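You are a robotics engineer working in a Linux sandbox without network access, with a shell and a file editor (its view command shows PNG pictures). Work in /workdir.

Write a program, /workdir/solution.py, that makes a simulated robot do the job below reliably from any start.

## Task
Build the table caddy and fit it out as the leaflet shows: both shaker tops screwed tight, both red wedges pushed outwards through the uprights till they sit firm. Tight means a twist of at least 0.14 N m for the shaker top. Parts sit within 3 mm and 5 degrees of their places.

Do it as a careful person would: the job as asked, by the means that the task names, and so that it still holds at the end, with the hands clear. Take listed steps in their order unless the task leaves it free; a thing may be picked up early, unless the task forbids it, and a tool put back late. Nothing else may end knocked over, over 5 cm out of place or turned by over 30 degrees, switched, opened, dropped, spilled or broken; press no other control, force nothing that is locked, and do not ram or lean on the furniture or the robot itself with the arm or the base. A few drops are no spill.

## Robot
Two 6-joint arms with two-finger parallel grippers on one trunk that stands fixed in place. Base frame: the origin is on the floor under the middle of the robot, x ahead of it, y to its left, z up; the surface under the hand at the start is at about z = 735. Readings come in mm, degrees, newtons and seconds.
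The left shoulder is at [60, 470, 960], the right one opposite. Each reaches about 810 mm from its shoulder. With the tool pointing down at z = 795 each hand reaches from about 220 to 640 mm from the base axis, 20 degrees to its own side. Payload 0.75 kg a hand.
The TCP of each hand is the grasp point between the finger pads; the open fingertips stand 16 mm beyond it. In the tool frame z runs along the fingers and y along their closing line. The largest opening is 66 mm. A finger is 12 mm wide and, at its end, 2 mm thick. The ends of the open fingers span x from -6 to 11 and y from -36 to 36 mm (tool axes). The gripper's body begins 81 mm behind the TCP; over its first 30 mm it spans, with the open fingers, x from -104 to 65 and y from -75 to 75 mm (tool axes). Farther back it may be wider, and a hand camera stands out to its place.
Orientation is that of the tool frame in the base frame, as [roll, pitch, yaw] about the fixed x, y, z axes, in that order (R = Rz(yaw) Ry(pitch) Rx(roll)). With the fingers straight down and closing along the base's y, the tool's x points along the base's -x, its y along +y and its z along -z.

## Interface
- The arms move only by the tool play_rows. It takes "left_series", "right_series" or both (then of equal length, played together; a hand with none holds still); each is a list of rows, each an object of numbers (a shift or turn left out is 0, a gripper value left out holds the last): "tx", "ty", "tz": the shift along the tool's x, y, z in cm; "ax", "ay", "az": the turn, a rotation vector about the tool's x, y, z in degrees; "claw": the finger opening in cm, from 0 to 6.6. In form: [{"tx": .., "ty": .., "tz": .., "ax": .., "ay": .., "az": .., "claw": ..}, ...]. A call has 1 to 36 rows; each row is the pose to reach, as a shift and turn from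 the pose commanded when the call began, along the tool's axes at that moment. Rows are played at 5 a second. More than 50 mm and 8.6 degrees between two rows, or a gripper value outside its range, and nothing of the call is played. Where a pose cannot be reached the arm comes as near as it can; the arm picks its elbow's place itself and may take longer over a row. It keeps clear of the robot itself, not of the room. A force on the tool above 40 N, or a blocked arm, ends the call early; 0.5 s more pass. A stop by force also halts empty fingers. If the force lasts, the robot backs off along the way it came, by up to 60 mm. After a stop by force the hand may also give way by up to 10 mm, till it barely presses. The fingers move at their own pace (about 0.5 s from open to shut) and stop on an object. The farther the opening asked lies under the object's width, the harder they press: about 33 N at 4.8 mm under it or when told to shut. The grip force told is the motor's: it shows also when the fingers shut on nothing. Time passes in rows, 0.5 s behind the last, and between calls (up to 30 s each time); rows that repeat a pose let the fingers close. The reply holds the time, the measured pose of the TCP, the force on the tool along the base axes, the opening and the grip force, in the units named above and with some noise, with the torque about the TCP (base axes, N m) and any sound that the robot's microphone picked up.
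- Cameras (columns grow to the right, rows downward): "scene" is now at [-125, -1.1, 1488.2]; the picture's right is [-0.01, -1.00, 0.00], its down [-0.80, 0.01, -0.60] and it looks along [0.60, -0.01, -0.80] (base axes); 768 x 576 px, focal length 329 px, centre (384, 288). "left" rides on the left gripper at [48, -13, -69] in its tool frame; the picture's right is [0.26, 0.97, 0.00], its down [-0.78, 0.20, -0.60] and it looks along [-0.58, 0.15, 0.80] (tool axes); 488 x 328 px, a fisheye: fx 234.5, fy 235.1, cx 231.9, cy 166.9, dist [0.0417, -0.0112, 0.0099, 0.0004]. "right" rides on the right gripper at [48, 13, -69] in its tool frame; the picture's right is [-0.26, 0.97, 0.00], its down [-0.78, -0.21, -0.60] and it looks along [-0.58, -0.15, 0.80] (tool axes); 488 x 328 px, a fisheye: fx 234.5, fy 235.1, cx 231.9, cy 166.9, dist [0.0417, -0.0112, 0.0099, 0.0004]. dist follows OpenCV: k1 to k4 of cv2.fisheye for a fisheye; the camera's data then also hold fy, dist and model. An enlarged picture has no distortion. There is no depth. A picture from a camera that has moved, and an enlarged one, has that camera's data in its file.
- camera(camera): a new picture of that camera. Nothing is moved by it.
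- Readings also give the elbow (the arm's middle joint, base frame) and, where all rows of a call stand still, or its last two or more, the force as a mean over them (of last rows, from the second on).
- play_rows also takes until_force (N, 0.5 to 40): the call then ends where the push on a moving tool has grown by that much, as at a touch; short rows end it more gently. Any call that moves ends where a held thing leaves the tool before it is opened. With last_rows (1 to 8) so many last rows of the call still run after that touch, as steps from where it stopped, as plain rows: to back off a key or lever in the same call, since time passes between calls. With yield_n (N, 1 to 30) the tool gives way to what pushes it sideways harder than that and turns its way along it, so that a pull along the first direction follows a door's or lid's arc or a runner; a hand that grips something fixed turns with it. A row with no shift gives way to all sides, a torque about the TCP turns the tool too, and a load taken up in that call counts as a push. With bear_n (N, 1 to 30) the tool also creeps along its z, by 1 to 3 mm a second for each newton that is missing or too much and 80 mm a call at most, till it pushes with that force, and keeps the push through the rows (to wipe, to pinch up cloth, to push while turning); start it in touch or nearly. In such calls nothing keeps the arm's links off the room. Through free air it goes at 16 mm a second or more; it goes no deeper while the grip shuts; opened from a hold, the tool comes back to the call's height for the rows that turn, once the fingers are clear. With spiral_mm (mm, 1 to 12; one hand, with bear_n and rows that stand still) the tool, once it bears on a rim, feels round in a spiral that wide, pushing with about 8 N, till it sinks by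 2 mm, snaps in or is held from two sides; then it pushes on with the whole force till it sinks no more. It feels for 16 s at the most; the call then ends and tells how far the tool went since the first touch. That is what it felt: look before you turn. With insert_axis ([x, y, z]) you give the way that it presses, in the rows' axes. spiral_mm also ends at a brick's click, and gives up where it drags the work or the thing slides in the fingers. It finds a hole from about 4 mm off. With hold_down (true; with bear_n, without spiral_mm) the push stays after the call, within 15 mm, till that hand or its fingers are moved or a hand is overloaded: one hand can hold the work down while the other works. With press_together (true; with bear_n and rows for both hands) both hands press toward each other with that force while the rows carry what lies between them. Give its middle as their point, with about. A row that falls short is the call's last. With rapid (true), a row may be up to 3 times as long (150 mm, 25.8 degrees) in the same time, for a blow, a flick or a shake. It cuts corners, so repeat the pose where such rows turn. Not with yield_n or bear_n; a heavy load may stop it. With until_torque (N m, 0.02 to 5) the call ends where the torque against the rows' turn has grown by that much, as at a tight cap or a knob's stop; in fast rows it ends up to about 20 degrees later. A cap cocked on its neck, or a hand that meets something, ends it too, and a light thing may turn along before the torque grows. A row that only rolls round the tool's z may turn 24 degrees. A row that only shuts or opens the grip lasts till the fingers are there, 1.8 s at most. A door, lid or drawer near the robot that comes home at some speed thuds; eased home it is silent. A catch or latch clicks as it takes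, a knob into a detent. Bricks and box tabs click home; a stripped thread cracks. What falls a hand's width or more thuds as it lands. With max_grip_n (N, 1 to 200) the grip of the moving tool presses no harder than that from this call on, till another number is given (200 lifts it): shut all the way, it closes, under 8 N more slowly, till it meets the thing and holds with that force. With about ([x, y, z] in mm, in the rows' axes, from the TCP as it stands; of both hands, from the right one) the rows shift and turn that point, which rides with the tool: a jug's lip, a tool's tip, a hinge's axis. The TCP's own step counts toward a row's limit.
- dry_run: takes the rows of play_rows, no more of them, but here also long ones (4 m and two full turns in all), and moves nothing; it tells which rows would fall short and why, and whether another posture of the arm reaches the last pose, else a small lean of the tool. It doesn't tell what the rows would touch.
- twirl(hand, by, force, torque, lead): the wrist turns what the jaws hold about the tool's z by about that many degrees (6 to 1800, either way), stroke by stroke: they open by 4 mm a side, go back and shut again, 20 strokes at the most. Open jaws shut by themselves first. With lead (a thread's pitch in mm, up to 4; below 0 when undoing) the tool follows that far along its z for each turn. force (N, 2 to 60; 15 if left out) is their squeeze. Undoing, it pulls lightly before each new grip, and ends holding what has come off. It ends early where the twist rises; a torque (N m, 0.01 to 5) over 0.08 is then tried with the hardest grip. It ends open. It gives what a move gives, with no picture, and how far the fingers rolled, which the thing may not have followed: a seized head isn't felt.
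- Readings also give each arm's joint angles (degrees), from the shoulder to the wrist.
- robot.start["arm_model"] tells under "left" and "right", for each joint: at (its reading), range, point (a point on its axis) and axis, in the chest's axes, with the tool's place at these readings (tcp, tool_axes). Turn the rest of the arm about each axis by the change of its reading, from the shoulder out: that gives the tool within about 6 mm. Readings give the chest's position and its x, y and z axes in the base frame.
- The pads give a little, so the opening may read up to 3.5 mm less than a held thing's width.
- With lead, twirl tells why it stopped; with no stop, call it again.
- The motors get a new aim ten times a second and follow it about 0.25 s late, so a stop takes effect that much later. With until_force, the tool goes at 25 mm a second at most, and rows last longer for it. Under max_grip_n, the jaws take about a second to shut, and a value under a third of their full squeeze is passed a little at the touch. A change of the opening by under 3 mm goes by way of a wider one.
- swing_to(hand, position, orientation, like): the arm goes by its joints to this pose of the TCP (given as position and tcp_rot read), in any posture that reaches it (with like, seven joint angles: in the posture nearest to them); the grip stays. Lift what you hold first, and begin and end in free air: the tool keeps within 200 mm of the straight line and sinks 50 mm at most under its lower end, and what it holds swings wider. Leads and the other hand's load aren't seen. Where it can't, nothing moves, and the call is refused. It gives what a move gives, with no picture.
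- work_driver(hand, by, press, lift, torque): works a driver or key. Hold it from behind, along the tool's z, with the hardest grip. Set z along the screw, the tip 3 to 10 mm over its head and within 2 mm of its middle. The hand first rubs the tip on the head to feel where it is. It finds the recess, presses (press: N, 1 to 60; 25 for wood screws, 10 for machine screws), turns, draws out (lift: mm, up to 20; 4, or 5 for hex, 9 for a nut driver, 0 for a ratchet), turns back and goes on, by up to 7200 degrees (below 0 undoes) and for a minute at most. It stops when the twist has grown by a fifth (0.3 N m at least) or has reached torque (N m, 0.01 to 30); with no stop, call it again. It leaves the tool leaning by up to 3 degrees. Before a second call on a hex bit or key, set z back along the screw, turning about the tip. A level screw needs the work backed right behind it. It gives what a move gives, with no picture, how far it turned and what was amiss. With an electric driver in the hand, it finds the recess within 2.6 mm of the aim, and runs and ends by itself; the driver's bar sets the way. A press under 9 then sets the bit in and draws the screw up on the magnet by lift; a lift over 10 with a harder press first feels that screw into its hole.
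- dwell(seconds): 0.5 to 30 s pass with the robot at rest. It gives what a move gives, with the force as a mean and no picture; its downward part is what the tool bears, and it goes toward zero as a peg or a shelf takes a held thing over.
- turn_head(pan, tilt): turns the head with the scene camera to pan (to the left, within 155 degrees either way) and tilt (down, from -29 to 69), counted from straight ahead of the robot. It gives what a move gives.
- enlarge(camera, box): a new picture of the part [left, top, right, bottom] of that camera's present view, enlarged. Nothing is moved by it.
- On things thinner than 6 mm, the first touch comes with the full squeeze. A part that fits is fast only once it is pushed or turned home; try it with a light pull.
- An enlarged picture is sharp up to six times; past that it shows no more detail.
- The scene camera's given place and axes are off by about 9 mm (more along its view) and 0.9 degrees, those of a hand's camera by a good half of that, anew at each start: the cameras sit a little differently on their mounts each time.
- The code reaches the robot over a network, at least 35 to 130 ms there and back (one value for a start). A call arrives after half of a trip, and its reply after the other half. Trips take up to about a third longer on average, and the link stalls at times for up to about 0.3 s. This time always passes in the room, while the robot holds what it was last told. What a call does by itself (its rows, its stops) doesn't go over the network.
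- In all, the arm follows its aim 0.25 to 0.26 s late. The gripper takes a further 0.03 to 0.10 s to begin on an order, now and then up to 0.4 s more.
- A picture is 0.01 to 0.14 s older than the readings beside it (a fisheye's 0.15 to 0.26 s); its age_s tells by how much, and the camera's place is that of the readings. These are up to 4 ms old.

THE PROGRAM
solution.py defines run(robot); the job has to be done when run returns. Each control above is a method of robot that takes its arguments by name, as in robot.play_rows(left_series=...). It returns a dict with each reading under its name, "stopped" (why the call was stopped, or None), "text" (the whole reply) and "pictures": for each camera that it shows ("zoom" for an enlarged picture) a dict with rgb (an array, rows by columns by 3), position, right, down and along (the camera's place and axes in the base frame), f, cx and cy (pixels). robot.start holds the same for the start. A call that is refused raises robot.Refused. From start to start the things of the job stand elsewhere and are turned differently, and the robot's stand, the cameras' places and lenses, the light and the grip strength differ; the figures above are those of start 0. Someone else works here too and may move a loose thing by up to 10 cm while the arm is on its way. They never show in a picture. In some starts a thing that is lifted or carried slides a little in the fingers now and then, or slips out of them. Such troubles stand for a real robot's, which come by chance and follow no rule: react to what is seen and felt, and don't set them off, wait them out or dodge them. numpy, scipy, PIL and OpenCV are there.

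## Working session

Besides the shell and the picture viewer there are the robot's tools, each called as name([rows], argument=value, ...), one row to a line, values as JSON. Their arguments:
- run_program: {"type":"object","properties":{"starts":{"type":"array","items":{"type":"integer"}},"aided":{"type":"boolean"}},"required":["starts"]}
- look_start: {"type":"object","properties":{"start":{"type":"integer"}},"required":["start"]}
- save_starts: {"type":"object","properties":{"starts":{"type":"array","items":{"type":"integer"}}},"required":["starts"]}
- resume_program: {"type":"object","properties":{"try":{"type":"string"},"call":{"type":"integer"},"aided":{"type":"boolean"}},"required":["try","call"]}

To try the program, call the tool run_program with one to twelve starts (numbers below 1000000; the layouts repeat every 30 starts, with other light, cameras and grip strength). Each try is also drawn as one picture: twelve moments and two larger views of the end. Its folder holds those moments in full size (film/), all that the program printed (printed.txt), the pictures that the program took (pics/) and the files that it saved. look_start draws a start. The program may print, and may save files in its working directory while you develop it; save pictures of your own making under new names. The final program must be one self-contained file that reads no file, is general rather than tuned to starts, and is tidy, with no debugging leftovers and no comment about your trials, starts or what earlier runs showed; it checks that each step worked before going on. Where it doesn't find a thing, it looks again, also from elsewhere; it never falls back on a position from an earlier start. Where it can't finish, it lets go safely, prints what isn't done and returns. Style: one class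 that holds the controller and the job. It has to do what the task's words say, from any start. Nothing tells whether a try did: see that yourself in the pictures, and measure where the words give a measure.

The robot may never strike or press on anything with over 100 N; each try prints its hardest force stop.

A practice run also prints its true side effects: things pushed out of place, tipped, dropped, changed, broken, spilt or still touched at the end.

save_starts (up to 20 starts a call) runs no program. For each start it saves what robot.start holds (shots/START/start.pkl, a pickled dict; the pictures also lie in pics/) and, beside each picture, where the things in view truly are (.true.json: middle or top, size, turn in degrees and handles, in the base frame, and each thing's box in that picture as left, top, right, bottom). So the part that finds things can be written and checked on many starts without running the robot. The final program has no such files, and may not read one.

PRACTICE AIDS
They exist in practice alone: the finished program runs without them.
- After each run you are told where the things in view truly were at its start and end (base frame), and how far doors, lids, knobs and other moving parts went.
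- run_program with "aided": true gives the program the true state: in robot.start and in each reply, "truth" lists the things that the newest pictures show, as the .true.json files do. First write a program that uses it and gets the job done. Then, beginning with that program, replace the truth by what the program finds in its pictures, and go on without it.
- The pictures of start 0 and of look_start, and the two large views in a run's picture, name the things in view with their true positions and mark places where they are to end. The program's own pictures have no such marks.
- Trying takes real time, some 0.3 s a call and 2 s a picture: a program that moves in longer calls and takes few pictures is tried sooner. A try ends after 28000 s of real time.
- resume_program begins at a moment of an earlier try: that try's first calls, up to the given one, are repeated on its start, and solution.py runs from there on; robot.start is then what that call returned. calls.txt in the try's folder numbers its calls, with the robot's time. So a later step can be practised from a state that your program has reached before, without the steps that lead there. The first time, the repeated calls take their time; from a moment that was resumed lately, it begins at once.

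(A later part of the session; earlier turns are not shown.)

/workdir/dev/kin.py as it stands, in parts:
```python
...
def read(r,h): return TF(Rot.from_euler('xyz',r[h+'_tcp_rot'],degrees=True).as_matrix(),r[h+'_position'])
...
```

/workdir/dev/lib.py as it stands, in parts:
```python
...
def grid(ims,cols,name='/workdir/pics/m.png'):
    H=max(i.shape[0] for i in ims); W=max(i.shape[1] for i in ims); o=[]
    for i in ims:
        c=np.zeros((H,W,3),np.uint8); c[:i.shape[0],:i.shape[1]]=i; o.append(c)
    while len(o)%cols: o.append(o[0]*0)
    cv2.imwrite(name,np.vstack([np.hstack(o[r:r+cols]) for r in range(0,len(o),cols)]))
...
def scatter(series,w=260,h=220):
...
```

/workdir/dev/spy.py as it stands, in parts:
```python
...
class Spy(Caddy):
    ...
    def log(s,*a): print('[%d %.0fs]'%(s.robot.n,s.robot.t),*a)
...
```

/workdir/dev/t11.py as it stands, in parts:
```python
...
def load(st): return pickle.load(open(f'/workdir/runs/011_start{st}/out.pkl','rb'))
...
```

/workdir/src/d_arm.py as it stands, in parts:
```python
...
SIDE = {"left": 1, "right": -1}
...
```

```bash
cd /workdir && cut -c1-220 runs/012_start0/printed.txt | grep -v '^ *$'; cut -c1-220 runs/012_start7/printed.txt | grep -v '^ *$' | grep -v "measure \['s'\]"
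```

```text
[0 0s] >> survey
[10 7s] measure ['s'] m0.84 n143 s0.7 0.2s  | rack m0.84 n143 [ 0.2 -0.3  0.   0.  -0.1 -0.2]
[10 7s] measure ['s'] m0.61 n143 s0.8 0.1s  | rack m0.61 n143 [ 0.1 -0.3  0.  -0.  -0.1  0.4]
[10 7s] measure ['s'] m0.83 n143 s3.3 0.1s  | rack m0.83 n143 [ 0.3  9.6  0.   0.  -0.1  0. ]
[10 7s] detect rack (array([ 624.6, -299.5,  743.8]), np.float64(89.5), 0)
[11 7s] measure ['s'] m0.92 n303 s1.3 0.2s  | holder m0.92 n303 [-0.1 -0.1  0.2 -0.   0.   0.2]
[11 7s] measure ['s'] m0.92 n303 s1.3 0.1s  | holder m0.92 n303 [-0.1  0.5  0.2 -0.   0.  -0.2]
[11 7s] detect holder (array([415. , 280. , 791.2]), np.float64(175.5), 0)
[12 7s] measure ['s'] m0.92 n304 s2.1 0.2s  | holder m0.92 n304 [ 0.   0.3  0.3 -0.   0.1 -0.1]
[12 7s] detect holder (array([408.4, 406.4, 791.3]), np.float64(-21.2), 0)
[13 7s] measure ['s'] m0.85 n864 s5.0 0.2s  | pierced plate m0.85 n864 [-0.6  0.4  0.4  0.3 -0.4  0.2]
[13 7s] measure ['s'] m0.85 n864 s5.0 0.1s  | pierced plate m0.85 n864 [-1.2  0.9  0.4  0.3 -0.4  0.5]
[13 7s] detect pierced plate (array([574.4, 249.1, 755.4]), np.float64(-90.4), 0)
[14 7s] measure ['s'] m0.93 n322 s3.7 0.1s  | base m0.93 n322 [ 0.1  0.2  0.4 -0.  -0.3  0.1]
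[14 7s] detect base (array([593.3, -63.7, 743.4]), np.float64(-90.4), 0)
[19 7s] measure ['s'] m1.00 n69 s0.5 0.1s  | leaflet m1.00 n69 [-0.2  0.  -0.   0.  -0.  -0.2]
[19 7s] detect leaflet (array([969.1,  -2.5, 865.9]), np.float64(83.8), 61)
[20 7s] measure ['s'] m0.95 n281 s0.4 0.1s  | handle bar m0.95 n281 [-0.1  0.6  0.   0.  -0.   0.3]
[20 7s] detect handle bar (array([426.3, -52.5, 742. ]), np.float64(88.5), 0)
[21 7s] measure ['s'] m0.98 n170 s0.5 0.1s  | shaker m0.98 n170 [ 0.  -0.2 -0.   0.  -0.   0. ]
[21 7s] detect shaker (array([ 627.7, -565. ,  772. ]), np.float64(6.6), 0)
[22 7s] measure ['s'] m1.00 n173 s0.3 0.1s  | shaker m1.00 n173 [ 0.1  0.1 -0.   0.  -0.   0. ]
[22 7s] measure ['s'] m1.00 n173 s0.3 0.0s  | shaker m1.00 n173 [ 0.3 -0.2 -0.   0.  -0.  -0. ]
[22 7s] detect shaker (array([ 446.3, -295.7,  772. ]), np.float64(-141.5), 0)
[23 7s] measure ['s'] m1.00 n145 s0.6 0.1s  | toothpick pot m1.00 n145 [-0.3  0.2 -0.   0.  -0.1 -0. ]
[23 7s] detect toothpick pot (array([ 428.4, -439.1,  766. ]), np.float64(24.0), 0)
[24 7s] measure ['s'] m0.93 n108 s0.2 0.1s  | shaker top m0.93 n108 [ 0.3 -0.2  0.  -0.  -0.  -0. ]
[24 7s] measure ['s'] m0.93 n108 s0.2 0.0s  | shaker top m0.93 n108 [ 0.   0.2  0.  -0.  -0.   0. ]
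[24 7s] detect shaker top (array([ 528.5, -272.3,  742.8]), np.float64(54.3), 0)
[25 7s] measure ['s'] m0.91 n115 s0.4 0.1s  | shaker top m0.91 n115 [ 0.1 -0.1  0.  -0.  -0.  -0. ]
[25 7s] measure ['s'] m0.93 n115 s0.4 0.0s  | shaker top m0.93 n115 [ 0.2  0.   0.  -0.  -0.  -0. ]
[25 7s] detect shaker top (array([ 370.6, -271.3,  742.8]), np.float64(166.7), 0)
[26 7s] measure ['s'] m0.97 n114 s0.2 0.1s  | wedge m0.97 n114 [ 0.  -0.2  0.  -0.   0.  -0.1]
[26 7s] detect wedge (array([ 405.9, -505.3,  743.3]), np.float64(-125.8), 0)
[27 7s] measure ['s'] m0.99 n110 s0.2 0.1s  | wedge m0.99 n110 [-0.1 -0.   0.   0.  -0.  -0.4]
[27 7s] detect wedge (array([ 526.3, -384.2,  743.3]), np.float64(32.4), 0)
[27 7s] >> calibrate left
[28 26s]   drive l 24  err [ 1.7  0.7  0.7 -0.2  0.1 -0. ] dq [ 0.22  0.58 -1.26 -0.18  0.65  0.36] F [-10.1, 6.5, -1.5] T [-0.06, -0.06, 0.0] w 66.0
[35 31s] measure ['l'] m0.00 n0 s0.0 0.1s tool [0. 0. 0. 0. 0. 0.]
[36 36s]   drive l 18  err [-2.1  0.2 -3.1  0.2  0.7  0.6] dq [-0.02 -0.37  1.26  0.15 -0.52 -0.43] F [7.7, 0.6, -1.7] T [0.06, -0.1, 0.01] w 65.8
[37 36s] measure ['l'] m0.00 n0 s0.0 0.1s tool [0. 0. 0. 0. 0. 0.]
[39 49s]   drive l 54  err [ 1.  -1.1  9.2 -0.1 -0.8  0.1] dq [-0.12 -0.56 -0.71  0.13  0.41 -0.2 ] F [-2.9, 1.5, -3.0] T [-0.02, -0.02, -0.03] w 65.8
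[40 49s] measure ['l'] m0.00 n0 s0.0 0.1s tool [0. 0. 0. 0. 0. 0.]
[41 53s]   drive l 17  err [ 0.6 -1.2 -1.1 -0.1  0.1 -0.4] dq [-0.05  0.57 -0.89 -0.06  0.34  0.34] F [-11.8, 6.0, -1.4] T [-0.07, -0.15, -0.03] w 65.8
[42 53s] measure ['l'] m0.00 n0 s0.0 0.1s tool [0. 0. 0. 0. 0. 0.]
[43 56s]   drive l 10  err [-0.9  2.1 -6.3  0.7  0.4  0. ] dq [ 0.04  0.13  1.14  0.11 -0.44 -0.24] F [10.2, -11.0, -0.2] T [-0.06, 0.09, 0.03] w 65.8
[44 56s] measure ['l'] m0.00 n0 s0.0 0.1s tool [0. 0. 0. 0. 0. 0.]
[45 62s]   drive l 23  err [ 0.8 -0.5 -1.4 -0.1  0.1 -0.3] dq [ 0.06  0.12 -0.01 -0.09 -0.34  0.27] F [8.5, -8.7, -1.2] T [-0.01, 0.1, 0.03] w 65.8
[46 62s] measure ['l'] m0.00 n0 s0.0 0.1s tool [0. 0. 0. 0. 0. 0.]
[47 68s]   drive l 28  err [-0.4 -1.   0.6  0.1  0.2  0.2] dq [-0.11 -0.1   0.08 -0.02 -0.   -0.36] F [-2.3, 0.0, 0.7] T [0.06, -0.11, 0.05] w 65.8
[48 68s] measure ['l'] m0.00 n0 s0.0 0.1s tool [0. 0. 0. 0. 0. 0.]
[49 73s]   drive l 16  err [ 2.7 -2.6  7.8 -1.  -0.8 -0.2] dq [ 0.06 -0.3  -0.58  0.19 -0.47  0.05] F [-0.5, 1.0, 0.0] T [0.05, 0.12, 0.04] w 65.8
[50 73s] measure ['l'] m0.00 n0 s0.0 0.1s tool [0. 0. 0. 0. 0. 0.]
[51 77s]   drive l 17  err [-1.3  2.  -4.2  0.2  0.9  0.1] dq [ 0.18 -0.06  0.84 -0.28  0.08  0.04] F [13.4, -7.9, 1.3] T [0.13, 0.04, -0.07] w 65.8
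[52 77s] measure ['l'] m0.00 n0 s0.0 0.1s tool [0. 0. 0. 0. 0. 0.]
[53 85s]   drive l 35  err [ 1.2 -1.1  5.1 -0.3 -0.5 -0.2] dq [-0.01  0.   -0.97 -0.07  0.31  0.24] F [2.1, -1.4, -1.2] T [-0.08, -0.09, -0.02] w 65.8
[54 85s] measure ['l'] m0.00 n0 s0.0 0.1s tool [0. 0. 0. 0. 0. 0.]
[56 94s]   drive l 37  err [-2.4  0.4 -5.4 -0.   1.1 -0.1] dq [ 0.04  0.24  0.73 -0.05  0.15  0.05] F [-10.8, 0.5, -1.9] T [0.04, -0.1, 0.07] w 65.8
[57 94s] measure ['l'] m0.00 n0 s0.0 0.1s tool [0. 0. 0. 0. 0. 0.]
[58 100s]   drive l 26  err [ 3.5 -2.3  9.4 -0.3 -1.8  0.2] dq [-0.19 -0.52 -0.91  0.19 -0.41 -0.35] F [11.8, -4.0, 3.0] T [0.01, 0.11, 0.01] w 65.8
[59 100s] measure ['l'] m0.00 n0 s0.0 0.1s tool [0. 0. 0. 0. 0. 0.]
[60 104s]   drive l 13  err [ 0.  -0.4  4.2 -0.3 -0.4 -0.3] dq [-0.   -0.55  0.38 -0.1  -0.31  0.39] F [-5.8, 5.8, 1.2] T [0.08, 0.07, -0.04] w 65.8
[61 104s] measure ['l'] m0.00 n0 s0.0 0.1s tool [0. 0. 0. 0. 0. 0.]
[62 109s]   drive l 19  err [-3.4  0.8 -6.   0.6  0.9  0. ] dq [-0.13 -0.    1.15  0.09 -0.11 -0.17] F [10.1, -5.1, -0.4] T [-0.03, -0.11, 0.02] w 65.8
[63 109s] measure ['l'] m0.00 n0 s0.0 0.1s tool [0. 0. 0. 0. 0. 0.]
[64 112s]   drive l 12  err [ 1.5 -2.4  2.7 -0.4 -0.1  0.1] dq [ 0.03  0.84 -2.05 -0.13  0.78  0.27] F [-5.7, 11.6, -1.0] T [0.01, 0.07, -0.02] w 65.8
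[65 112s] measure ['l'] m0.00 n0 s0.0 0.1s tool [0. 0. 0. 0. 0. 0.]
[66 120s]   drive l 31  err [-1.9  2.  -5.5  0.3  1.1  0.6] dq [ 0.1  -0.14  1.16  0.01 -0.25 -0.5 ] F [14.4, -4.7, 0.7] T [0.08, 0.09, -0.04] w 65.8
[67 120s] measure ['l'] m0.00 n0 s0.0 0.1s tool [0. 0. 0. 0. 0. 0.]
Traceback (most recent call last):
  File "solution.py", line 1481, in run
    main(s)
    ~~~~^^^
  File "solution.py", line 1488, in main
    m=arm.mount; s.calibrate(arm); s.log('mount',twist_between(m,arm.mount)*U6,'cal',arm.unknowns)
                 ~~~~~~~~~~~^^^^^
  File "solution.py", line 1474, in f
    return getattr(Caddy,name)(s,*a,**k)
           ~~~~~~~~~~~~~~~~~~~^^^^^^^^^^
  File "solution.py", line 1416, in calibrate
    raise RuntimeError(f"the {arm.hand} arm could not be calibrated")
RuntimeError: the left arm could not be calibrated
[67 120s] wall 89 robot 74
[0 0s] >> survey
[10 7s] detect rack (array([ 581.1, -175.6,  743.7]), np.float64(91.2), 0)
[11 7s] detect holder (array([340.2, 294.1, 790.9]), np.float64(-26.0), 0)
[12 7s] detect holder (array([332.7, 507.7, 790.8]), np.float64(21.3), 0)
[13 7s] detect pierced plate (array([515.1, 367.3, 754.8]), np.float64(-88.8), 0)
[14 7s] detect base (array([487.6,  67.3, 742.8]), np.float64(163.5), 0)
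[19 7s] detect leaflet (array([953.5,  39.5, 865.9]), np.float64(88.6), 61)
[20 7s] detect handle bar (array([281.1,  46.1, 742. ]), np.float64(89.6), 0)
[21 7s] detect shaker (array([ 435.4, -218.8,  772. ]), np.float64(164.9), 0)
[22 7s] detect shaker (array([ 570. , -337.6,  772. ]), np.float64(-140.2), 0)
[23 7s] detect toothpick pot (array([ 442.1, -281.7,  766. ]), np.float64(-36.3), 0)
[24 7s] detect shaker top (array([ 433.6, -374.1,  742.8]), np.float64(-18.3), 0)
[25 7s] detect shaker top (array([ 678.8, -373.3,  742.8]), np.float64(123.0), 0)
[26 7s] detect wedge (array([ 290.7, -236.1,  743.3]), np.float64(-109.0), 0)
[27 7s] detect wedge (array([ 678.4, -110. ,  743.2]), np.float64(-140.1), 0)
[27 7s] >> calibrate left
[28 26s]   drive l 28  err [ 0.6 -1.8  1.4 -0.4 -0.3 -0.2] dq [-0.04 -0.05 -0.16  0.02 -0.36  0.05] F [-5.3, 10.2, -1.3] T [-0.1, -0.05, -0.05] w 66.0
[35 30s] measure ['l'] m0.94 n728 s1.6 0.3s tool [ 5.2  6.9  1.1 -0.  -3.5 -0.4]
[36 36s]   drive l 26  err [-1.7  0.3 -0.3 -0.2  0.5 -0.1] dq [ 0.13  0.08  0.03  0.04  0.46 -0.06] F [6.2, 3.4, -0.9] T [0.14, -0.1, 0.08] w 66.0
[37 36s] measure ['l'] m0.93 n1872 s1.3 0.3s tool [-1.6  0.2  1.6  0.7 -0.  -0.1]
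[38 42s]   drive l 24  err [-0.1 -0.1  1.5  0.  -0.1 -0.2] dq [-0.05 -0.16 -0.04  0.07  0.06  0.25] F [1.6, -4.1, 0.1] T [0.11, 0.02, 0.1] w 66.0
[39 42s] measure ['l'] m0.94 n1424 s1.2 0.3s tool [ 1.2 -0.5  0.9 -0.1  0.3  0.1]
[41 55s]   drive l 56  err [ 1.4  0.6 -1.  -0.4  0.2  0.2] dq [ 0.08  0.42 -0.26 -0.24  0.06 -0.13] F [-1.7, -1.7, -0.3] T [0.15, -0.01, 0.1] w 66.0
[42 55s] measure ['l'] m0.92 n2331 s1.5 0.2s tool [-0.4  0.5 -0.8  0.1  0.1 -0.2]
[43 61s]   drive l 24  err [-0.5 -0.6  2.9 -0.6 -0.   0.2] dq [-0.03 -0.35  0.07 -0.14 -0.15 -0.35] F [-1.7, 3.1, 0.1] T [-0.01, 0.09, 0.05] w 66.0
[44 61s] measure ['l'] m0.89 n1666 s1.4 0.2s tool [ 0.2 -0.3 -0.5 -0.   0.2 -0.1]
[46 70s]   drive l 37  err [ 1.1  0.5  2.4  0.1 -0.3 -0.1] dq [ 0.04 -0.02 -0.5   0.16  0.29 -0.07] F [-4.9, 2.0, 0.5] T [0.07, -0.01, 0.03] w 66.0
[47 70s] measure ['l'] m0.95 n1285 s2.6 0.2s tool [-1.4  0.8  0.5  0.1  0.1  0. ]
[49 79s]   drive l 36  err [-1.3 -0.  -3.9 -0.1  0.6 -0.2] dq [-0.    0.39  0.13  0.04  0.18  0.09] F [5.6, 0.5, -1.7] T [-0.04, -0.1, 0.05] w 66.0
[50 79s] measure ['l'] m0.91 n1538 s2.8 0.2s tool [-1.6  0.7  0.2 -0.1 -0.  -0.1]
[50 79s] mount [ 2.88 -4.06 -1.73 -0.33 -0.24 -0.38] cal [ 0.05 -0.15 -0.44  1.13 -0.71 -0.17 -0.52  0.51 -0.14  1.16  1.16  0.02  0.02 -0.11  0.67  0.35  0.19 -0.01]
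[51 83s]   drive l 17  err [ 0.  -0.2  0.7 -0.1 -0.5 -0.3] dq [-0.11 -0.3   0.28  0.18 -0.44  0.09] F [5.8, -4.1, 0.2] T [0.03, 0.14, 0.01] w 66.0
[51 83s] settle
[52 85s]   drive l 6  err [ 0.2  0.4  0.  -0.2 -0.  -0.3] dq [ 0.13 -0.08  0.12 -0.14 -0.15  0.5 ] F [0.8, -0.6, 3.0] T [0.11, 0.13, 0.0] w 66.0
[52 85s] settle
[53 86s]   drive l 2  err [-0.4 -0.8 -0.5 -0.  -0.  -0.1] dq [-0.11  0.03  0.04 -0.03 -0.11 -0.01] F [0.5, -0.6, 2.7] T [0.02, 0.17, 0.03] w 66.0
[54 88s]   drive l 2  err [ 1.5 -1.1  2.1 -0.  -0.2  0.3] dq [-0.07  0.04 -0.5   0.12  0.29 -0.39] F [0.3, 0.3, -3.6] T [-0.16, -0.11, 0.0] w 66.0
[55 89s]   drive l 2  err [-0.4  0.1  0.7  0.1 -0.1  0.3] dq [-0.08 -0.16  0.1   0.12  0.   -0.43] F [6.1, -3.5, -0.8] T [0.08, 0.14, -0.02] w 66.0
[56 92s] creep [-0.24  0.2   0.2  -0.04  0.    0.02]
[57 95s]   drive l 8  err [-0.9 -0.2 -1.3 -0.1  0.3 -0.2] dq [ 0.03  0.05  0.21 -0.3  -0.17  0.33] F [3.3, -2.7, -2.1] T [-0.11, -0.1, 0.01] w 66.0
[57 95s] settle
[58 97s]   drive l 6  err [ 1.2 -1.1 -0.5  0.   0.  -0.3] dq [ 0.02  0.33 -0.37  0.01  0.08  0.36] F [-0.4, 0.3, 2.9] T [0.1, 0.15, -0.02] w 66.0
[59 98s]   drive l 2  err [-0.2  0.3 -0.2 -0.1 -0.2 -0.3] dq [-0.05 -0.15  0.25  0.12 -0.3   0.16] F [4.1, -4.8, -1.2] T [0.1, 0.15, -0.01] w 66.0
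[59 98s] settle
[60 99s]   drive l 2  err [-0.4 -0.3  0.8 -0.1  0.   0.3] dq [-0.03 -0.13  0.02 -0.11  0.03 -0.26] F [1.9, -0.1, 2.4] T [0.18, 0.05, -0.01] w 66.0
[61 100s]   drive l 2  err [ 0.1  0.6 -1.   0.2  0.   0.2] dq [-0.    0.12  0.05  0.14 -0.02 -0.25] F [-1.4, 1.2, 1.1] T [-0.02, 0.07, 0.04] w 66.0
[62 102s]   drive l 2  err [ 1.4 -1.4  1.1 -0.2 -0.2  0.1] dq [-0.    0.09 -0.37  0.03  0.05 -0.08] F [0.8, -0.4, -3.3] T [0.02, -0.05, -0.01] w 66.0
[63 103s]   drive l 2  err [ 0.6 -0.8  0.  -0.1 -0.  -0. ] dq [ 0.    0.09 -0.14 -0.06 -0.07  0.04] F [3.0, -2.6, -2.0] T [-0.11, -0.02, 0.02] w 66.0
[64 104s]   drive l 2  err [-0.4  0.4 -0.6 -0.   0.1  0.1] dq [ 0.04 -0.01  0.15 -0.08 -0.09  0.02] F [3.7, -3.6, -0.8] T [-0.12, -0.04, 0.02] w 66.0
[65 108s] creep [-0.21  0.49  0.11  0.01 -0.    0.01]
[66 111s]   drive l 14  err [-0.1  0.2  0.2 -0.   0.2 -0.2] dq [ 0.1   0.03 -0.07 -0.16  0.17  0.38] F [2.6, -3.4, -0.3] T [-0.08, -0.12, -0.01] w 66.0
[66 111s] settle
[67 113s]   drive l 6  err [-0.6 -0.3 -1.1  0.3  0.1  0. ] dq [-0.2   0.25 -0.09  0.19  0.17 -0.3 ] F [0.5, 0.2, 2.0] T [0.08, 0.13, 0.02] w 66.0
[68 114s]   drive l 2  err [-0.5 -0.1  0.7 -0.1 -0.  -0.1] dq [-0.03 -0.17  0.07 -0.06 -0.01  0.05] F [1.5, -3.9, -0.9] T [0.05, 0.0, -0.03] w 66.0
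[69 115s]   drive l 2  err [ 1.1 -0.9  0.9 -0.4 -0.3 -0.1] dq [ 0.06 -0.16  0.01 -0.06 -0.37  0.16] F [-2.3, 2.0, 1.4] T [0.12, 0.12, 0.03] w 66.0
[70 116s]   drive l 2  err [ 1.4  0.2  0.1 -0.  -0.3  0. ] dq [ 0.08 -0.02  0.    0.22 -0.22 -0.05] F [-2.6, 2.4, 0.0] T [-0.14, -0.09, 0.03] w 66.0
[71 118s]   drive l 2  err [ 0.3  0.3 -0.7  0.1  0.1  0.1] dq [ 0.07  0.11 -0.01  0.   -0.03 -0.06] F [-1.4, 1.6, 0.1] T [-0.05, -0.12, 0.0] w 66.0
[71 118s] settle
[72 119s]   drive l 2  err [-1.1  1.4 -0.4 -0.1  0.3  0.3] dq [ 0.18 -0.17  0.33 -0.31 -0.    0.08] F [0.1, -0.1, 2.7] T [0.17, 0.08, -0.02] w 66.0
[73 120s]   drive l 2  err [-0.3  0.5 -0.8  0.1  0.  -0.2] dq [ 0.01  0.04  0.12  0.02 -0.08  0.17] F [-3.4, 3.1, -0.1] T [-0.01, 0.06, 0.01] w 66.0
[74 121s]   drive l 2  err [ 0.3 -0.4  1.3 -0.1 -0.1 -0.1] dq [-0.02 -0.11 -0.13  0.01  0.12  0.1 ] F [1.4, -1.6, -3.0] T [-0.06, 0.01, 0.01] w 66.0
[75 122s]   drive l 2  err [-0.1  0.7 -0.7  0.3 -0.   0.1] dq [-0.07  0.08  0.04  0.27  0.08 -0.34] F [-1.3, -0.4, 0.8] T [0.02, -0.04, -0.04] w 66.0
[76 124s]   drive l 2  err [ 0.2  0.6  0.9 -0.  -0.   0. ] dq [ 0.09 -0.16  0.01  0.    0.12  0.05] F [0.6, -0.3, -3.2] T [0.06, -0.05, -0.01] w 66.0
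[77 127s] creep [ 0.3  -0.7   1.29 -0.2  -0.11  0.01]
[78 132s]   drive l 21  err [ 0.1  0.3 -0.2 -0.   0.1  0.3] dq [ 0.1   0.    0.03 -0.09 -0.01 -0.2 ] F [0.3, -0.5, -3.4] T [-0.15, -0.13, 0.07] w 66.0
[78 132s] settle
[79 134s]   drive l 6  err [ 0.2  0.7 -2.2  0.2  0.3  0.2] dq [ 0.14  0.35  0.01 -0.07 -0.03 -0.07] F [0.2, 0.1, 2.8] T [0.16, 0.11, -0.04] w 66.0
[80 135s]   drive l 2  err [-0.4 -0.4  0.5 -0.1 -0.1 -0. ] dq [-0.09 -0.15  0.1  -0.01 -0.12 -0.06] F [2.6, -2.1, -2.3] T [-0.11, -0.06, -0.01] w 66.0
[81 136s]   drive l 2  err [ 0.7  0.2  0.1  0.  -0.1 -0.1] dq [ 0.05  0.04 -0.07  0.11 -0.01  0.13] F [-4.3, 1.8, -1.1] T [-0.06, -0.16, 0.01] w 66.0
[82 137s]   drive l 2  err [-1.4 -0.1 -0.3  0.2  0.1 -0.2] dq [-0.2  -0.01  0.07  0.08  0.18 -0.08] F [4.8, -3.8, -0.1] T [0.12, 0.09, -0.06] w 66.0
[83 139s]   drive l 2  err [ 0.9 -1.4  1.8 -0.2 -0.1  0.1] dq [-0.05 -0.   -0.39 -0.06  0.21 -0.09] F [0.8, -0.3, -3.3] T [0.01, -0.07, -0.02] w 66.0
[83 139s] settle
[84 140s]   drive l 2  err [-0.2  0.1  0.6 -0.   0.1  0.1] dq [ 0.02 -0.07 -0.04 -0.04  0.16 -0.02] F [0.4, -0.7, 3.0] T [0.13, 0.12, -0.04] w 66.0
[85 143s] creep [-0.14  0.19 -0.93  0.03  0.08  0.02]
[86 148s]   drive l 19  err [0.1 0.8 0.3 0.2 0.  0. ] dq [ 0.01 -0.   -0.05  0.14  0.25 -0.05] F [-2.8, 4.4, -2.0] T [-0.08, -0.17, -0.05] w 66.0
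[86 148s] settle
[87 150s]   drive l 6  err [-1.   0.1 -1.8 -0.   0.1 -0.6] dq [-0.06  0.01  0.34 -0.08 -0.32  0.54] F [0.7, -1.0, 2.3] T [0.19, 0.08, -0.03] w 66.0
[88 151s]   drive l 2  err [ 1.4  2.  -0.8  0.1  0.1  0.5] dq [ 0.33  0.02  0.14 -0.07 -0.01 -0.12] F [-1.8, 1.9, -1.6] T [-0.07, 0.03, 0.0] w 66.0
[89 152s]   drive l 2  err [ 0.1  0.   0.  -0.   0.   0.4] dq [ 0.03 -0.01  0.01 -0.05 -0.02 -0.33] F [-2.9, 3.3, -1.0] T [-0.11, 0.0, 0.07] w 66.0
[89 152s] settle
[90 154s]   drive l 2  err [-0.1  0.5 -0.4 -0.2 -0.1 -0. ] dq [ 0.03 -0.17  0.35  0.   -0.38  0.06] F [0.5, -0.7, 1.9] T [0.12, 0.13, 0.03] w 66.0
[91 157s] creep [-0.49  0.21 -0.81  0.07  0.04 -0.03]
[92 161s]   drive l 22  err [199.3 -19.9  41.7   0.2  -1.3  -8.3] dq [-17.54  46.3  -79.33  -0.63  31.59  -9.85] F [-0.3, 0.3, 1.0] T [0.08, -0.14, 0.03] w 66.0
[92 161s] >> calibrate right
[93 167s]   drive r 23  err [-0.6  1.7  0.2  0.1 -0.4  0.1] dq [ 0.21 -0.16  0.32 -0.15 -0.42  0.31] F [2.2, 2.3, 2.5] T [-0.03, 0.16, -0.09] w 66.0
[100 171s] measure ['r'] m0.97 n1063 s3.0 0.3s tool [13.2  4.8 -2.9  1.   5.6 -1.1]
[101 179s]   drive r 31  err [-0.9 -1.  -1.8  0.2  0.2 -0.2] dq [-0.2   0.06  0.32  0.27 -0.06 -0.22] F [-0.4, 0.4, 2.4] T [0.02, 0.13, 0.1] w 66.0
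[102 179s] measure ['r'] m0.87 n1957 s2.0 0.4s tool [ 3.6  4.9 -2.2  0.1  0.9  1.2]
[103 184s]   drive r 18  err [ 0.5  2.7  4.4  0.4 -0.5  0.1] dq [ 0.14  0.13 -0.84 -0.26  0.24 -0.08] F [-1.1, -3.8, 0.5] T [-0.08, 0.1, -0.13] w 66.0
[104 184s] measure ['r'] m0.94 n1489 s2.2 0.2s tool [ 0.9 -0.2  1.1  0.5  0.1  0. ]
[106 194s]   drive r 43  err [ 0.4 -0.5 -0.5  0.  -0.  -0.1] dq [-0.1   0.04  0.08  0.11 -0.11 -0.16] F [7.3, 1.0, 0.6] T [-0.04, 0.11, 0.11] w 66.0
[107 194s] measure ['r'] m0.89 n1454 s1.7 0.2s tool [ 1.3 -0.6  0.1  0.1  0.   0.1]
[108 198s]   drive r 17  err [ 1.4  2.1 -2.   0.  -0.1 -0.1] dq [-0.07  0.56 -0.4  -0.23 -0.14  0.26] F [-0.7, -2.5, 0.7] T [-0.14, 0.03, -0.14] w 66.0
[109 198s] measure ['r'] m0.94 n1312 s2.5 0.3s tool [-0.5 -1.3 -0.6 -0.1  0.2 -0. ]
[110 204s]   drive r 20  err [-1.6 -1.1  3.5  0.3 -0.2  0.3] dq [-0.18 -0.47  0.27  0.27  0.28 -0.36] F [-7.2, -0.3, -1.1] T [-0.07, -0.05, -0.06] w 66.0
[111 204s] measure ['r'] m0.87 n1197 s2.3 0.2s tool [-0.2 -0.2 -0.7 -0.3 -0.1 -0. ]
[112 211s]   drive r 32  err [-0.8  1.9  1.5  0.3 -0.2  0.1] dq [ 0.16  0.19 -0.57 -0.17  0.09  0.06] F [0.0, -0.4, 1.4] T [-0.13, 0.11, -0.1] w 66.0
[113 211s] measure ['r'] m0.85 n1868 s2.0 0.2s tool [-0.5 -0.3 -0.1 -0.   0.1 -0.2]
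[113 211s] mount [ 6.64 -5.18 -1.81  0.02 -0.04  0.06] cal [-0.06 -0.7  -0.46  1.48  1.74 -0.06  2.17  0.38 -0.23  0.36  1.78 -0.06 -0.48 -0.2   0.77 -0.38  0.61 -0.  ]
[114 216s]   drive r 18  err [-3.4 -0.9 -2.4  0.1  0.1 -0.3] dq [ 0.01 -0.42  0.94  0.11 -0.45  0.28] F [5.4, 2.5, 0.1] T [-0.11, 0.11, 0.01] w 66.0
[114 216s] settle
[115 218s]   drive r 6  err [-0.6 -1.3 -1.7 -0.3  0.2 -0. ] dq [-0.07  0.18  0.16 -0.21 -0.05  0.05] F [-0.4, 0.0, 2.6] T [0.0, 0.18, 0.0] w 66.0
[116 219s]   drive r 2  err [ 1.6  2.3  2.7  0.  -0.4  0.2] dq [ 0.38 -0.08 -0.49 -0.1   0.22  0.24] F [2.9, 0.4, -3.6] T [0.0, -0.08, 0.05] w 66.0
[117 220s]   drive r 2  err [ 0.1  1.5 -0.9  0.1  0.1 -0. ] dq [ 0.17  0.26 -0.1   0.15 -0.08  0.12] F [0.3, -0.1, 2.1] T [0.05, 0.01, 0.01] w 66.0
[118 221s]   drive r 2  err [ 0.4 -1.4 -0.2 -0.   0.1  0.2] dq [-0.29  0.09 -0.05  0.01  0.1  -0.47] F [6.0, 1.5, -2.0] T [0.11, -0.16, -0.01] w 66.0
[119 222s]   drive r 2  err [-1.1 -1.  -0.1 -0.1  0.1  0.1] dq [-0.07 -0.15  0.18 -0.06  0.12 -0.15] F [4.3, 2.3, -0.8] T [0.0, 0.1, -0.01] w 66.0
[119 222s] settle
[120 224s]   drive r 2  err [ 0.8 -0.2  0.7  0.1 -0.1  0.1] dq [-0.12 -0.05 -0.1   0.04 -0.01 -0.21] F [0.9, 0.0, 2.4] T [-0.09, 0.15, 0.01] w 66.0
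[121 225s]   drive r 2  err [ 0.7 -0.2  0.4  0.1 -0.1  0.1] dq [-0.11 -0.02 -0.07  0.04 -0.03 -0.21] F [0.1, 0.4, 2.3] T [-0.06, 0.09, -0.01] w 66.0
[122 226s]   drive r 2  err [-0.3  1.1 -0.6 -0.   0.1 -0.4] dq [ 0.2   0.17 -0.05  0.04  0.    0.6 ] F [-0.8, -0.8, 0.0] T [0.11, -0.11, 0.04] w 66.0
[123 227s]   drive r 2  err [-0.4 -1.3  0.3  0.  -0.1 -0.3] dq [-0.2  -0.25  0.23 -0.01 -0.1   0.12] F [5.0, 0.9, -0.8] T [-0.03, 0.2, -0.05] w 66.0
[124 228s]   drive r 2  err [-0.2 -0.2  0.2 -0.1  0.   0.3] dq [ 0.03 -0.04 -0.   -0.09  0.08 -0.2 ] F [-2.4, -1.1, -0.1] T [0.09, -0.14, -0.01] w 66.0
[125 232s] creep [ 0.21  0.11  0.19  0.01 -0.01  0.  ]
[126 235s]   drive r 11  err [ 0.4 -0.9  2.2  0.   0.1  0.3] dq [-0.13 -0.14 -0.21  0.06  0.38 -0.43] F [-4.8, -5.0, -1.6] T [0.11, -0.08, 0.05] w 66.0
[126 235s] settle
[127 237s]   drive r 7  err [-1.8 -0.9  0.6 -0.1 -0.1 -0.3] dq [ 0.15 -0.38  0.51 -0.11 -0.13  0.46] F [0.6, 0.6, 3.1] T [-0.1, 0.14, -0.02] w 66.0
[128 238s]   drive r 2  err [ 0.1  0.3  0.4  0.1  0.  -0.3] dq [-0.01 -0.01 -0.06  0.06  0.    0.29] F [-4.3, -4.8, -0.3] T [0.02, -0.04, 0.05] w 66.0
[128 238s] settle
[129 239s]   drive r 2  err [-0.4  0.3 -0.5  0.2 -0.1 -0. ] dq [ 0.05 -0.09  0.26  0.01 -0.36  0.06] F [1.5, 0.3, 1.3] T [-0.11, 0.15, -0.05] w 66.0
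[130 243s] creep [ 0.16 -0.19 -0.89 -0.1   0.05  0.04]
[131 245s]   drive r 9  err [ 0.1  0.6  3.   0.3 -0.1 -0.2] dq [-0.   -0.28 -0.26  0.16  0.29  0.18] F [5.8, 2.4, 0.5] T [-0.05, 0.15, -0.04] w 66.0
[131 245s] settle
[132 247s]   drive r 7  err [ 0.  -0.9 -2.  -0.2  0.2  0.3] dq [-0.06  0.27  0.08 -0.15 -0.08 -0.29] F [0.3, 0.4, 2.1] T [-0.05, 0.16, -0.04] w 66.0
[133 249s]   drive r 2  err [ 1.1  1.2  1.9  0.1 -0.1  0.3] dq [ 0.06 -0.01 -0.39  0.05  0.22 -0.25] F [1.2, 1.0, -3.2] T [0.07, -0.14, 0.02] w 66.0
[134 250s]   drive r 2  err [ 0.3  0.3  0.4  0.1 -0.2 -0. ] dq [ 0.   -0.09  0.02  0.04 -0.14 -0.01] F [5.5, 2.2, 0.4] T [-0.13, 0.12, 0.02] w 66.0
[134 250s] settle
[135 251s]   drive r 2  err [ 0.9  0.8 -0.3 -0.   0.3 -0.1] dq [-0.01  0.36 -0.42  0.1   0.31  0.06] F [-0.2, 0.4, 2.8] T [-0.06, 0.13, -0.04] w 66.0
[136 252s]   drive r 2  err [ 0.1 -0.2 -1.2 -0.3  0.2 -0.1] dq [ 0.06  0.32 -0.17 -0.21  0.2   0.28] F [5.1, 1.7, -1.0] T [-0.02, 0.08, -0.04] w 66.0
[137 253s]   drive r 2  err [-0.3 -0.4 -1.4 -0.3  0.1 -0.1] dq [ 0.05  0.19  0.05 -0.18  0.01  0.28] F [4.2, 1.7, -1.7] T [-0.08, 0.0, 0.01] w 66.0
[138 254s]   drive r 2  err [ 0.7  1.1  1.4  0.4 -0.4  0.4] dq [ 0.02 -0.24  0.02  0.17 -0.32 -0.48] F [0.8, 0.6, -2.4] T [-0.13, 0.14, 0.03] w 66.0
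[139 256s]   drive r 2  err [ 1.1  0.3  1.   0.2 -0.4  0.2] dq [-0.03 -0.15 -0.02 -0.05 -0.25 -0.19] F [-2.5, -1.4, 0.0] T [0.15, -0.09, -0.01] w 66.0
[140 259s] creep [ 0.07 -0.    0.12 -0.01  0.02 -0.  ]
[141 262s]   drive r 10  err [-0.1  1.5  1.8 -0.  -0.  -0.2] dq [ 0.14  0.22 -0.72 -0.06  0.51  0.33] F [-4.7, -5.4, -1.3] T [0.15, -0.05, 0.02] w 66.0
[141 262s] settle
[142 264s]   drive r 6  err [ 1.  -2.  -0.3 -0.1  0.2 -0.1] dq [-0.27 -0.06  0.15  0.08  0.05 -0.21] F [1.0, -0.2, 2.5] T [-0.1, 0.14, -0.05] w 66.0
[143 265s]   drive r 2  err [-0.3  1.3  0.7  0.1 -0.1  0. ] dq [ 0.13 -0.01 -0.11 -0.02 -0.06  0.11] F [-2.5, -0.9, 0.9] T [-0.1, 0.16, -0.03] w 66.0
[144 266s]   drive r 2  err [-1.7 -1.6 -2.5 -0.3  0.3  0. ] dq [ 0.02 -0.02  0.53  0.   -0.05  0.01] F [-2.0, -2.4, 0.8] T [0.14, -0.07, -0.02] w 66.0
[145 267s]   drive r 2  err [ 0.7 -0.8 -0.1 -0.   0.  -0.1] dq [-0.13 -0.    0.03  0.02 -0.   -0.08] F [-3.4, -3.4, 1.6] T [-0.09, 0.02, -0.02] w 66.0
[146 268s]   drive r 2  err [ 0.8 -0.6 -0.1  0.   0.1 -0.1] dq [-0.14  0.05 -0.07  0.07  0.06 -0.1 ] F [-1.0, -1.8, -0.4] T [-0.03, 0.04, 0.01] w 66.0
[146 268s] settle
[147 270s]   drive r 2  err [-0.4  1.3  0.7  0.2 -0.2 -0.1] dq [ 0.13 -0.07 -0.01 -0.   -0.19  0.25] F [-0.4, 0.0, 1.5] T [-0.02, 0.08, -0.04] w 66.0
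[148 271s]   drive r 2  err [-0.2 -0.9 -1.3 -0.   0.  -0.2] dq [-0.06 -0.07  0.38  0.01 -0.28  0.11] F [0.5, 0.9, 1.2] T [-0.06, 0.09, -0.04] w 66.0
[149 272s]   drive r 2  err [ 0.2 -0.2 -0.4  0.1 -0.1  0.1] dq [-0.04 -0.05  0.17 -0.   -0.21 -0.13] F [-3.5, -4.0, 0.0] T [0.08, 0.04, -0.02] w 66.0
[150 276s] creep [ 0.2   0.47  0.17  0.05 -0.02  0.06]
[151 278s]   drive r 9  err [ 0.4  2.   3.1  0.3 -0.3  0.5] dq [ 0.15 -0.1  -0.47 -0.09  0.14 -0.3 ] F [4.5, 6.1, -0.8] T [-0.11, 0.05, -0.02] w 66.0
[151 278s] settle
[152 280s]   drive r 7  err [ 1.6 -1.5 -3.4 -0.2  0.1 -0.3] dq [-0.29  0.35  0.2  -0.05 -0.3   0.02] F [-0.9, 0.0, 2.8] T [-0.17, 0.07, 0.02] w 66.0
[153 281s]   drive r 2  err [ 0.2  1.8  2.4 -0.1 -0.1 -0.2] dq [ 0.15  0.11 -0.68 -0.09  0.6   0.36] F [0.6, 1.9, -5.2] T [0.2, -0.08, 0.0] w 66.0
[154 283s]   drive r 2  err [ 0.5 -0.1 -0.9  0.3 -0.2 -0.2] dq [-0.07 -0.09  0.33  0.03 -0.56  0.15] F [3.2, 5.7, -0.5] T [-0.18, 0.06, -0.01] w 66.0
[155 284s]   drive r 2  err [-0.9  0.2  0.4  0.1  0.1  0.2] dq [ 0.06 -0.08  0.04  0.15  0.04 -0.22] F [-1.4, -4.0, -1.4] T [0.1, -0.09, 0.0] w 66.0
[156 285s]   drive r 2  err [1.7 0.5 2.9 0.2 0.  0.2] dq [-0.22 -0.08 -0.5   0.14  0.45 -0.47] F [-2.9, -4.4, -0.3] T [0.16, -0.03, -0.03] w 66.0
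[156 285s] settle
[157 286s]   drive r 2  err [ -5.3  -2.8 -16.1   0.   -0.2  -0.2] dq [ 0.47  0.43  2.81 -0.19 -3.37  0.84] F [-1.2, -1.6, 1.4] T [0.13, -0.01, 0.0] w 66.0
Traceback (most recent call last):
  File "solution.py", line 1481, in run
    main(s)
    ~~~~^^^
  File "solution.py", line 1492, in main
    s.travel(arm,shift(0,0,50)@g); s.log('settle'); s.settle(arm,shift(0,0,10)@g); s.log('settle'); s.settle(arm,shift(*s.random.normal(size=2),2)@g)
                                                                                                    ~~~~~~~~^^^^^^^^^^^^^^^^^^^^^^^^^^^^^^^^^^^^^^^^^
  File "solution.py", line 1127, in settle
    self.glide(arm, goal)
    ~~~~~~~~~~^^^^^^^^^^^
  File "solution.py", line 1118, in glide
    self.drive(arm, self.paced(arm, self.line(arm, goal), stride), opening, free)
    ~~~~~~~~~~^^^^^^^^^^^^^^^^^^^^^^^^^^^^^^^^^^^^^^^^^^^^^^^^^^^^^^^^^^^^^^^^^^^
  File "solution.py", line 1464, in drive
    q0=arm.joints; p0=arm.push.copy(); super().drive(arm,path,opening,free)
                                       ~~~~~~~~~~~~~^^^^^^^^^^^^^^^^^^^^^^^
  File "solution.py", line 1088, in drive
    self.play(arm, commands + commands[-1:], opening)
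    ~~~~~~~~~^^^^^^^^^^^^^^^^^^^^^^^^^^^^^^^^^^^^^^^^
  File "solution.py", line 1073, in play
    self.note(self.robot.play_rows(**{f"{arm.hand}_series": rows}, **options))
              ~~~~~~~~~~~~~~~~~~~~^^^^^^^^^^^^^^^^^^^^^^^^^^^^^^^^^^^^^^^^^^^
  File "solution.py", line 1429, in f
    s.n+=1; t0=time.time(); r=getattr(s.r,k)(**a); s.wall+=time.time()-t0; s.t=r.get('t',s.t)
                              ~~~~~~~~~~~~~~^^^^^
Refused: row 1 steps farther than a row can; nothing moved
[158 286s] wall 149 robot 131
```

```bash
cd /workdir && ls runs/012_start7; grep -nE '^ *(3|4|92|156|157|158)\b' runs/012_start7/calls.txt | cut -c1-400; cat > dev/t14.py <<'E'
exec(open('/workdir/dev/lib.py').read())
L=pickle.load(open('runs/012_start7/log.pkl','rb'))['servo']
for e in L:
    if e['n'] in (28,92,93,151,152,155,156,157): print(e['n'],np.degrees(e['q0']),np.degrees(e['path'][-1]),np.degrees(e['q']),'\n',np.degrees(e['push']),e['way'])
E
python3 dev/t14.py
```

```text
calls.txt
dbg
film
film.png
log.pkl
pics
printed.txt
solution.py
3:3 2.9 s swing_to
4:4 5.5 s swing_to
92:92 161.1 s play_rows
156:156 284.9 s play_rows
157:157 286.2 s play_rows
28 [43.78 -4.49 91.8  -0.01 92.86 43.69] [ -60.06   55.78   35.26   22.97   89.83 -101.21] [ -60.11   55.73   35.09   22.99   89.47 -101.16] 
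 [[-0.17 -0.78 -0.48 -0.17 -0.2  -0.15]
 [ 0.17  0.78  0.48  0.17  0.2   0.15]] [0 1 0 1 0 0]
92 [-52.38  21.    91.73  -3.01  68.61 -12.35] [42.44 -5.03 92.3  -3.7  94.65 42.8 ] [ 24.9   41.28  12.96  -4.33 126.25  32.95] 
 [[-0.36 -0.89 -0.44 -0.13  0.17 -0.2 ]
 [-0.11  0.61  0.17  0.16  0.41  0.03]] [1 0 1 0 1 1]
93 [-43.81  -5.02  91.87   0.04  92.96 -43.75] [ 47.77  50.7   37.7  -21.64  93.99  51.97] [ 47.99  50.53  38.01 -21.79  93.57  52.28] 
 [[-0.17 -0.78 -0.48 -0.17 -0.2  -0.15]
 [ 0.17  0.78  0.48  0.17  0.2   0.15]] [1 1 0 0 1 1]
151 [49.53 32.31 73.45 -4.79 70.67 13.56] [56.96 12.4  95.43 -4.91 68.93 51.52] [57.11 12.3  94.96 -5.   69.07 51.23] 
 [[-0.09 -0.94 -0.57 -0.02 -0.12 -0.19]
 [ 0.15  0.65  0.14  0.32  0.44 -0.01]] [1 0 1 0 0 1]
152 [57.11 12.3  94.96 -5.   69.07 51.23] [56.91 15.06 99.73 -4.95 61.97 51.58] [56.62 15.4  99.93 -5.   61.67 51.6 ] 
 [[-0.25 -0.86 -0.5   0.05 -0.24 -0.13]
 [ 0.03  0.68  0.52  0.32  0.32  0.23]] [0 1 1 0 0 1]
155 [ 56.84  14.97 100.06  -4.92  61.41  51.73] [56.91 15.06 99.73 -4.95 61.97 51.58] [56.97 14.98 99.77 -4.8  62.01 51.36] 
 [[-0.07 -0.88 -0.27  0.14  0.09 -0.38]
 [ 0.13  0.4   0.31  0.35  0.33 -0.08]] [1 1 0 1 1 0]
156 [56.97 14.98 99.77 -4.8  62.01 51.36] [56.91 15.06 99.73 -4.95 61.97 51.58] [56.69 14.98 99.23 -4.81 62.42 51.1 ] 
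 [[-0.12 -0.88 -0.3   0.02  0.06 -0.2 ]
 [ 0.08  0.46  0.31  0.23  0.3  -0.02]] [0 1 0 0 1 1]
157 [56.69 14.98 99.23 -4.81 62.42 51.1 ] [ 56.79  15.32 101.03  -4.96  60.41  51.48] [ 57.26  15.75 103.84  -5.15  57.05  52.32] 
 [[ 0.05 -0.88  0.1  -0.09 -0.3  -0.06]
 [ 0.26  0.52  0.68  0.23 -0.06  0.36]] [1 1 1 0 0 1]
```

```bash
cd /workdir && cat > dev/t14.py <<'E'
exec(open('/workdir/dev/lib.py').read())
L=pickle.load(open('runs/012_start7/log.pkl','rb'))['servo']
L=[e for e in L if e['n'] not in (88,89,90,92,153,154,155,156,157)]
ims=[]
for h in SIDE:
    E=[e for e in L if e['h']==h]
    lag=np.degrees([e['path'][-1]+e['push'][e['way'],np.arange(6)]-e['q'] for e in E]); mv=np.degrees([e['q']-e['q0'] for e in E]); way=np.array([e['way'] for e in E])
    for j in range(6):
        x=np.clip(mv[:,j],-1.2,1.2)
        ims.append(scatter([(x[way[:,j]==w],lag[way[:,j]==w,j]) for w in (0,1)]))
    for j in range(6):
        x=np.arange(len(E))
        ims.append(scatter([(x[way[:,j]==w],lag[way[:,j]==w,j]) for w in (0,1)]))
grid(ims,6)
E
python3 dev/t14.py
```

```text
(no output)
```

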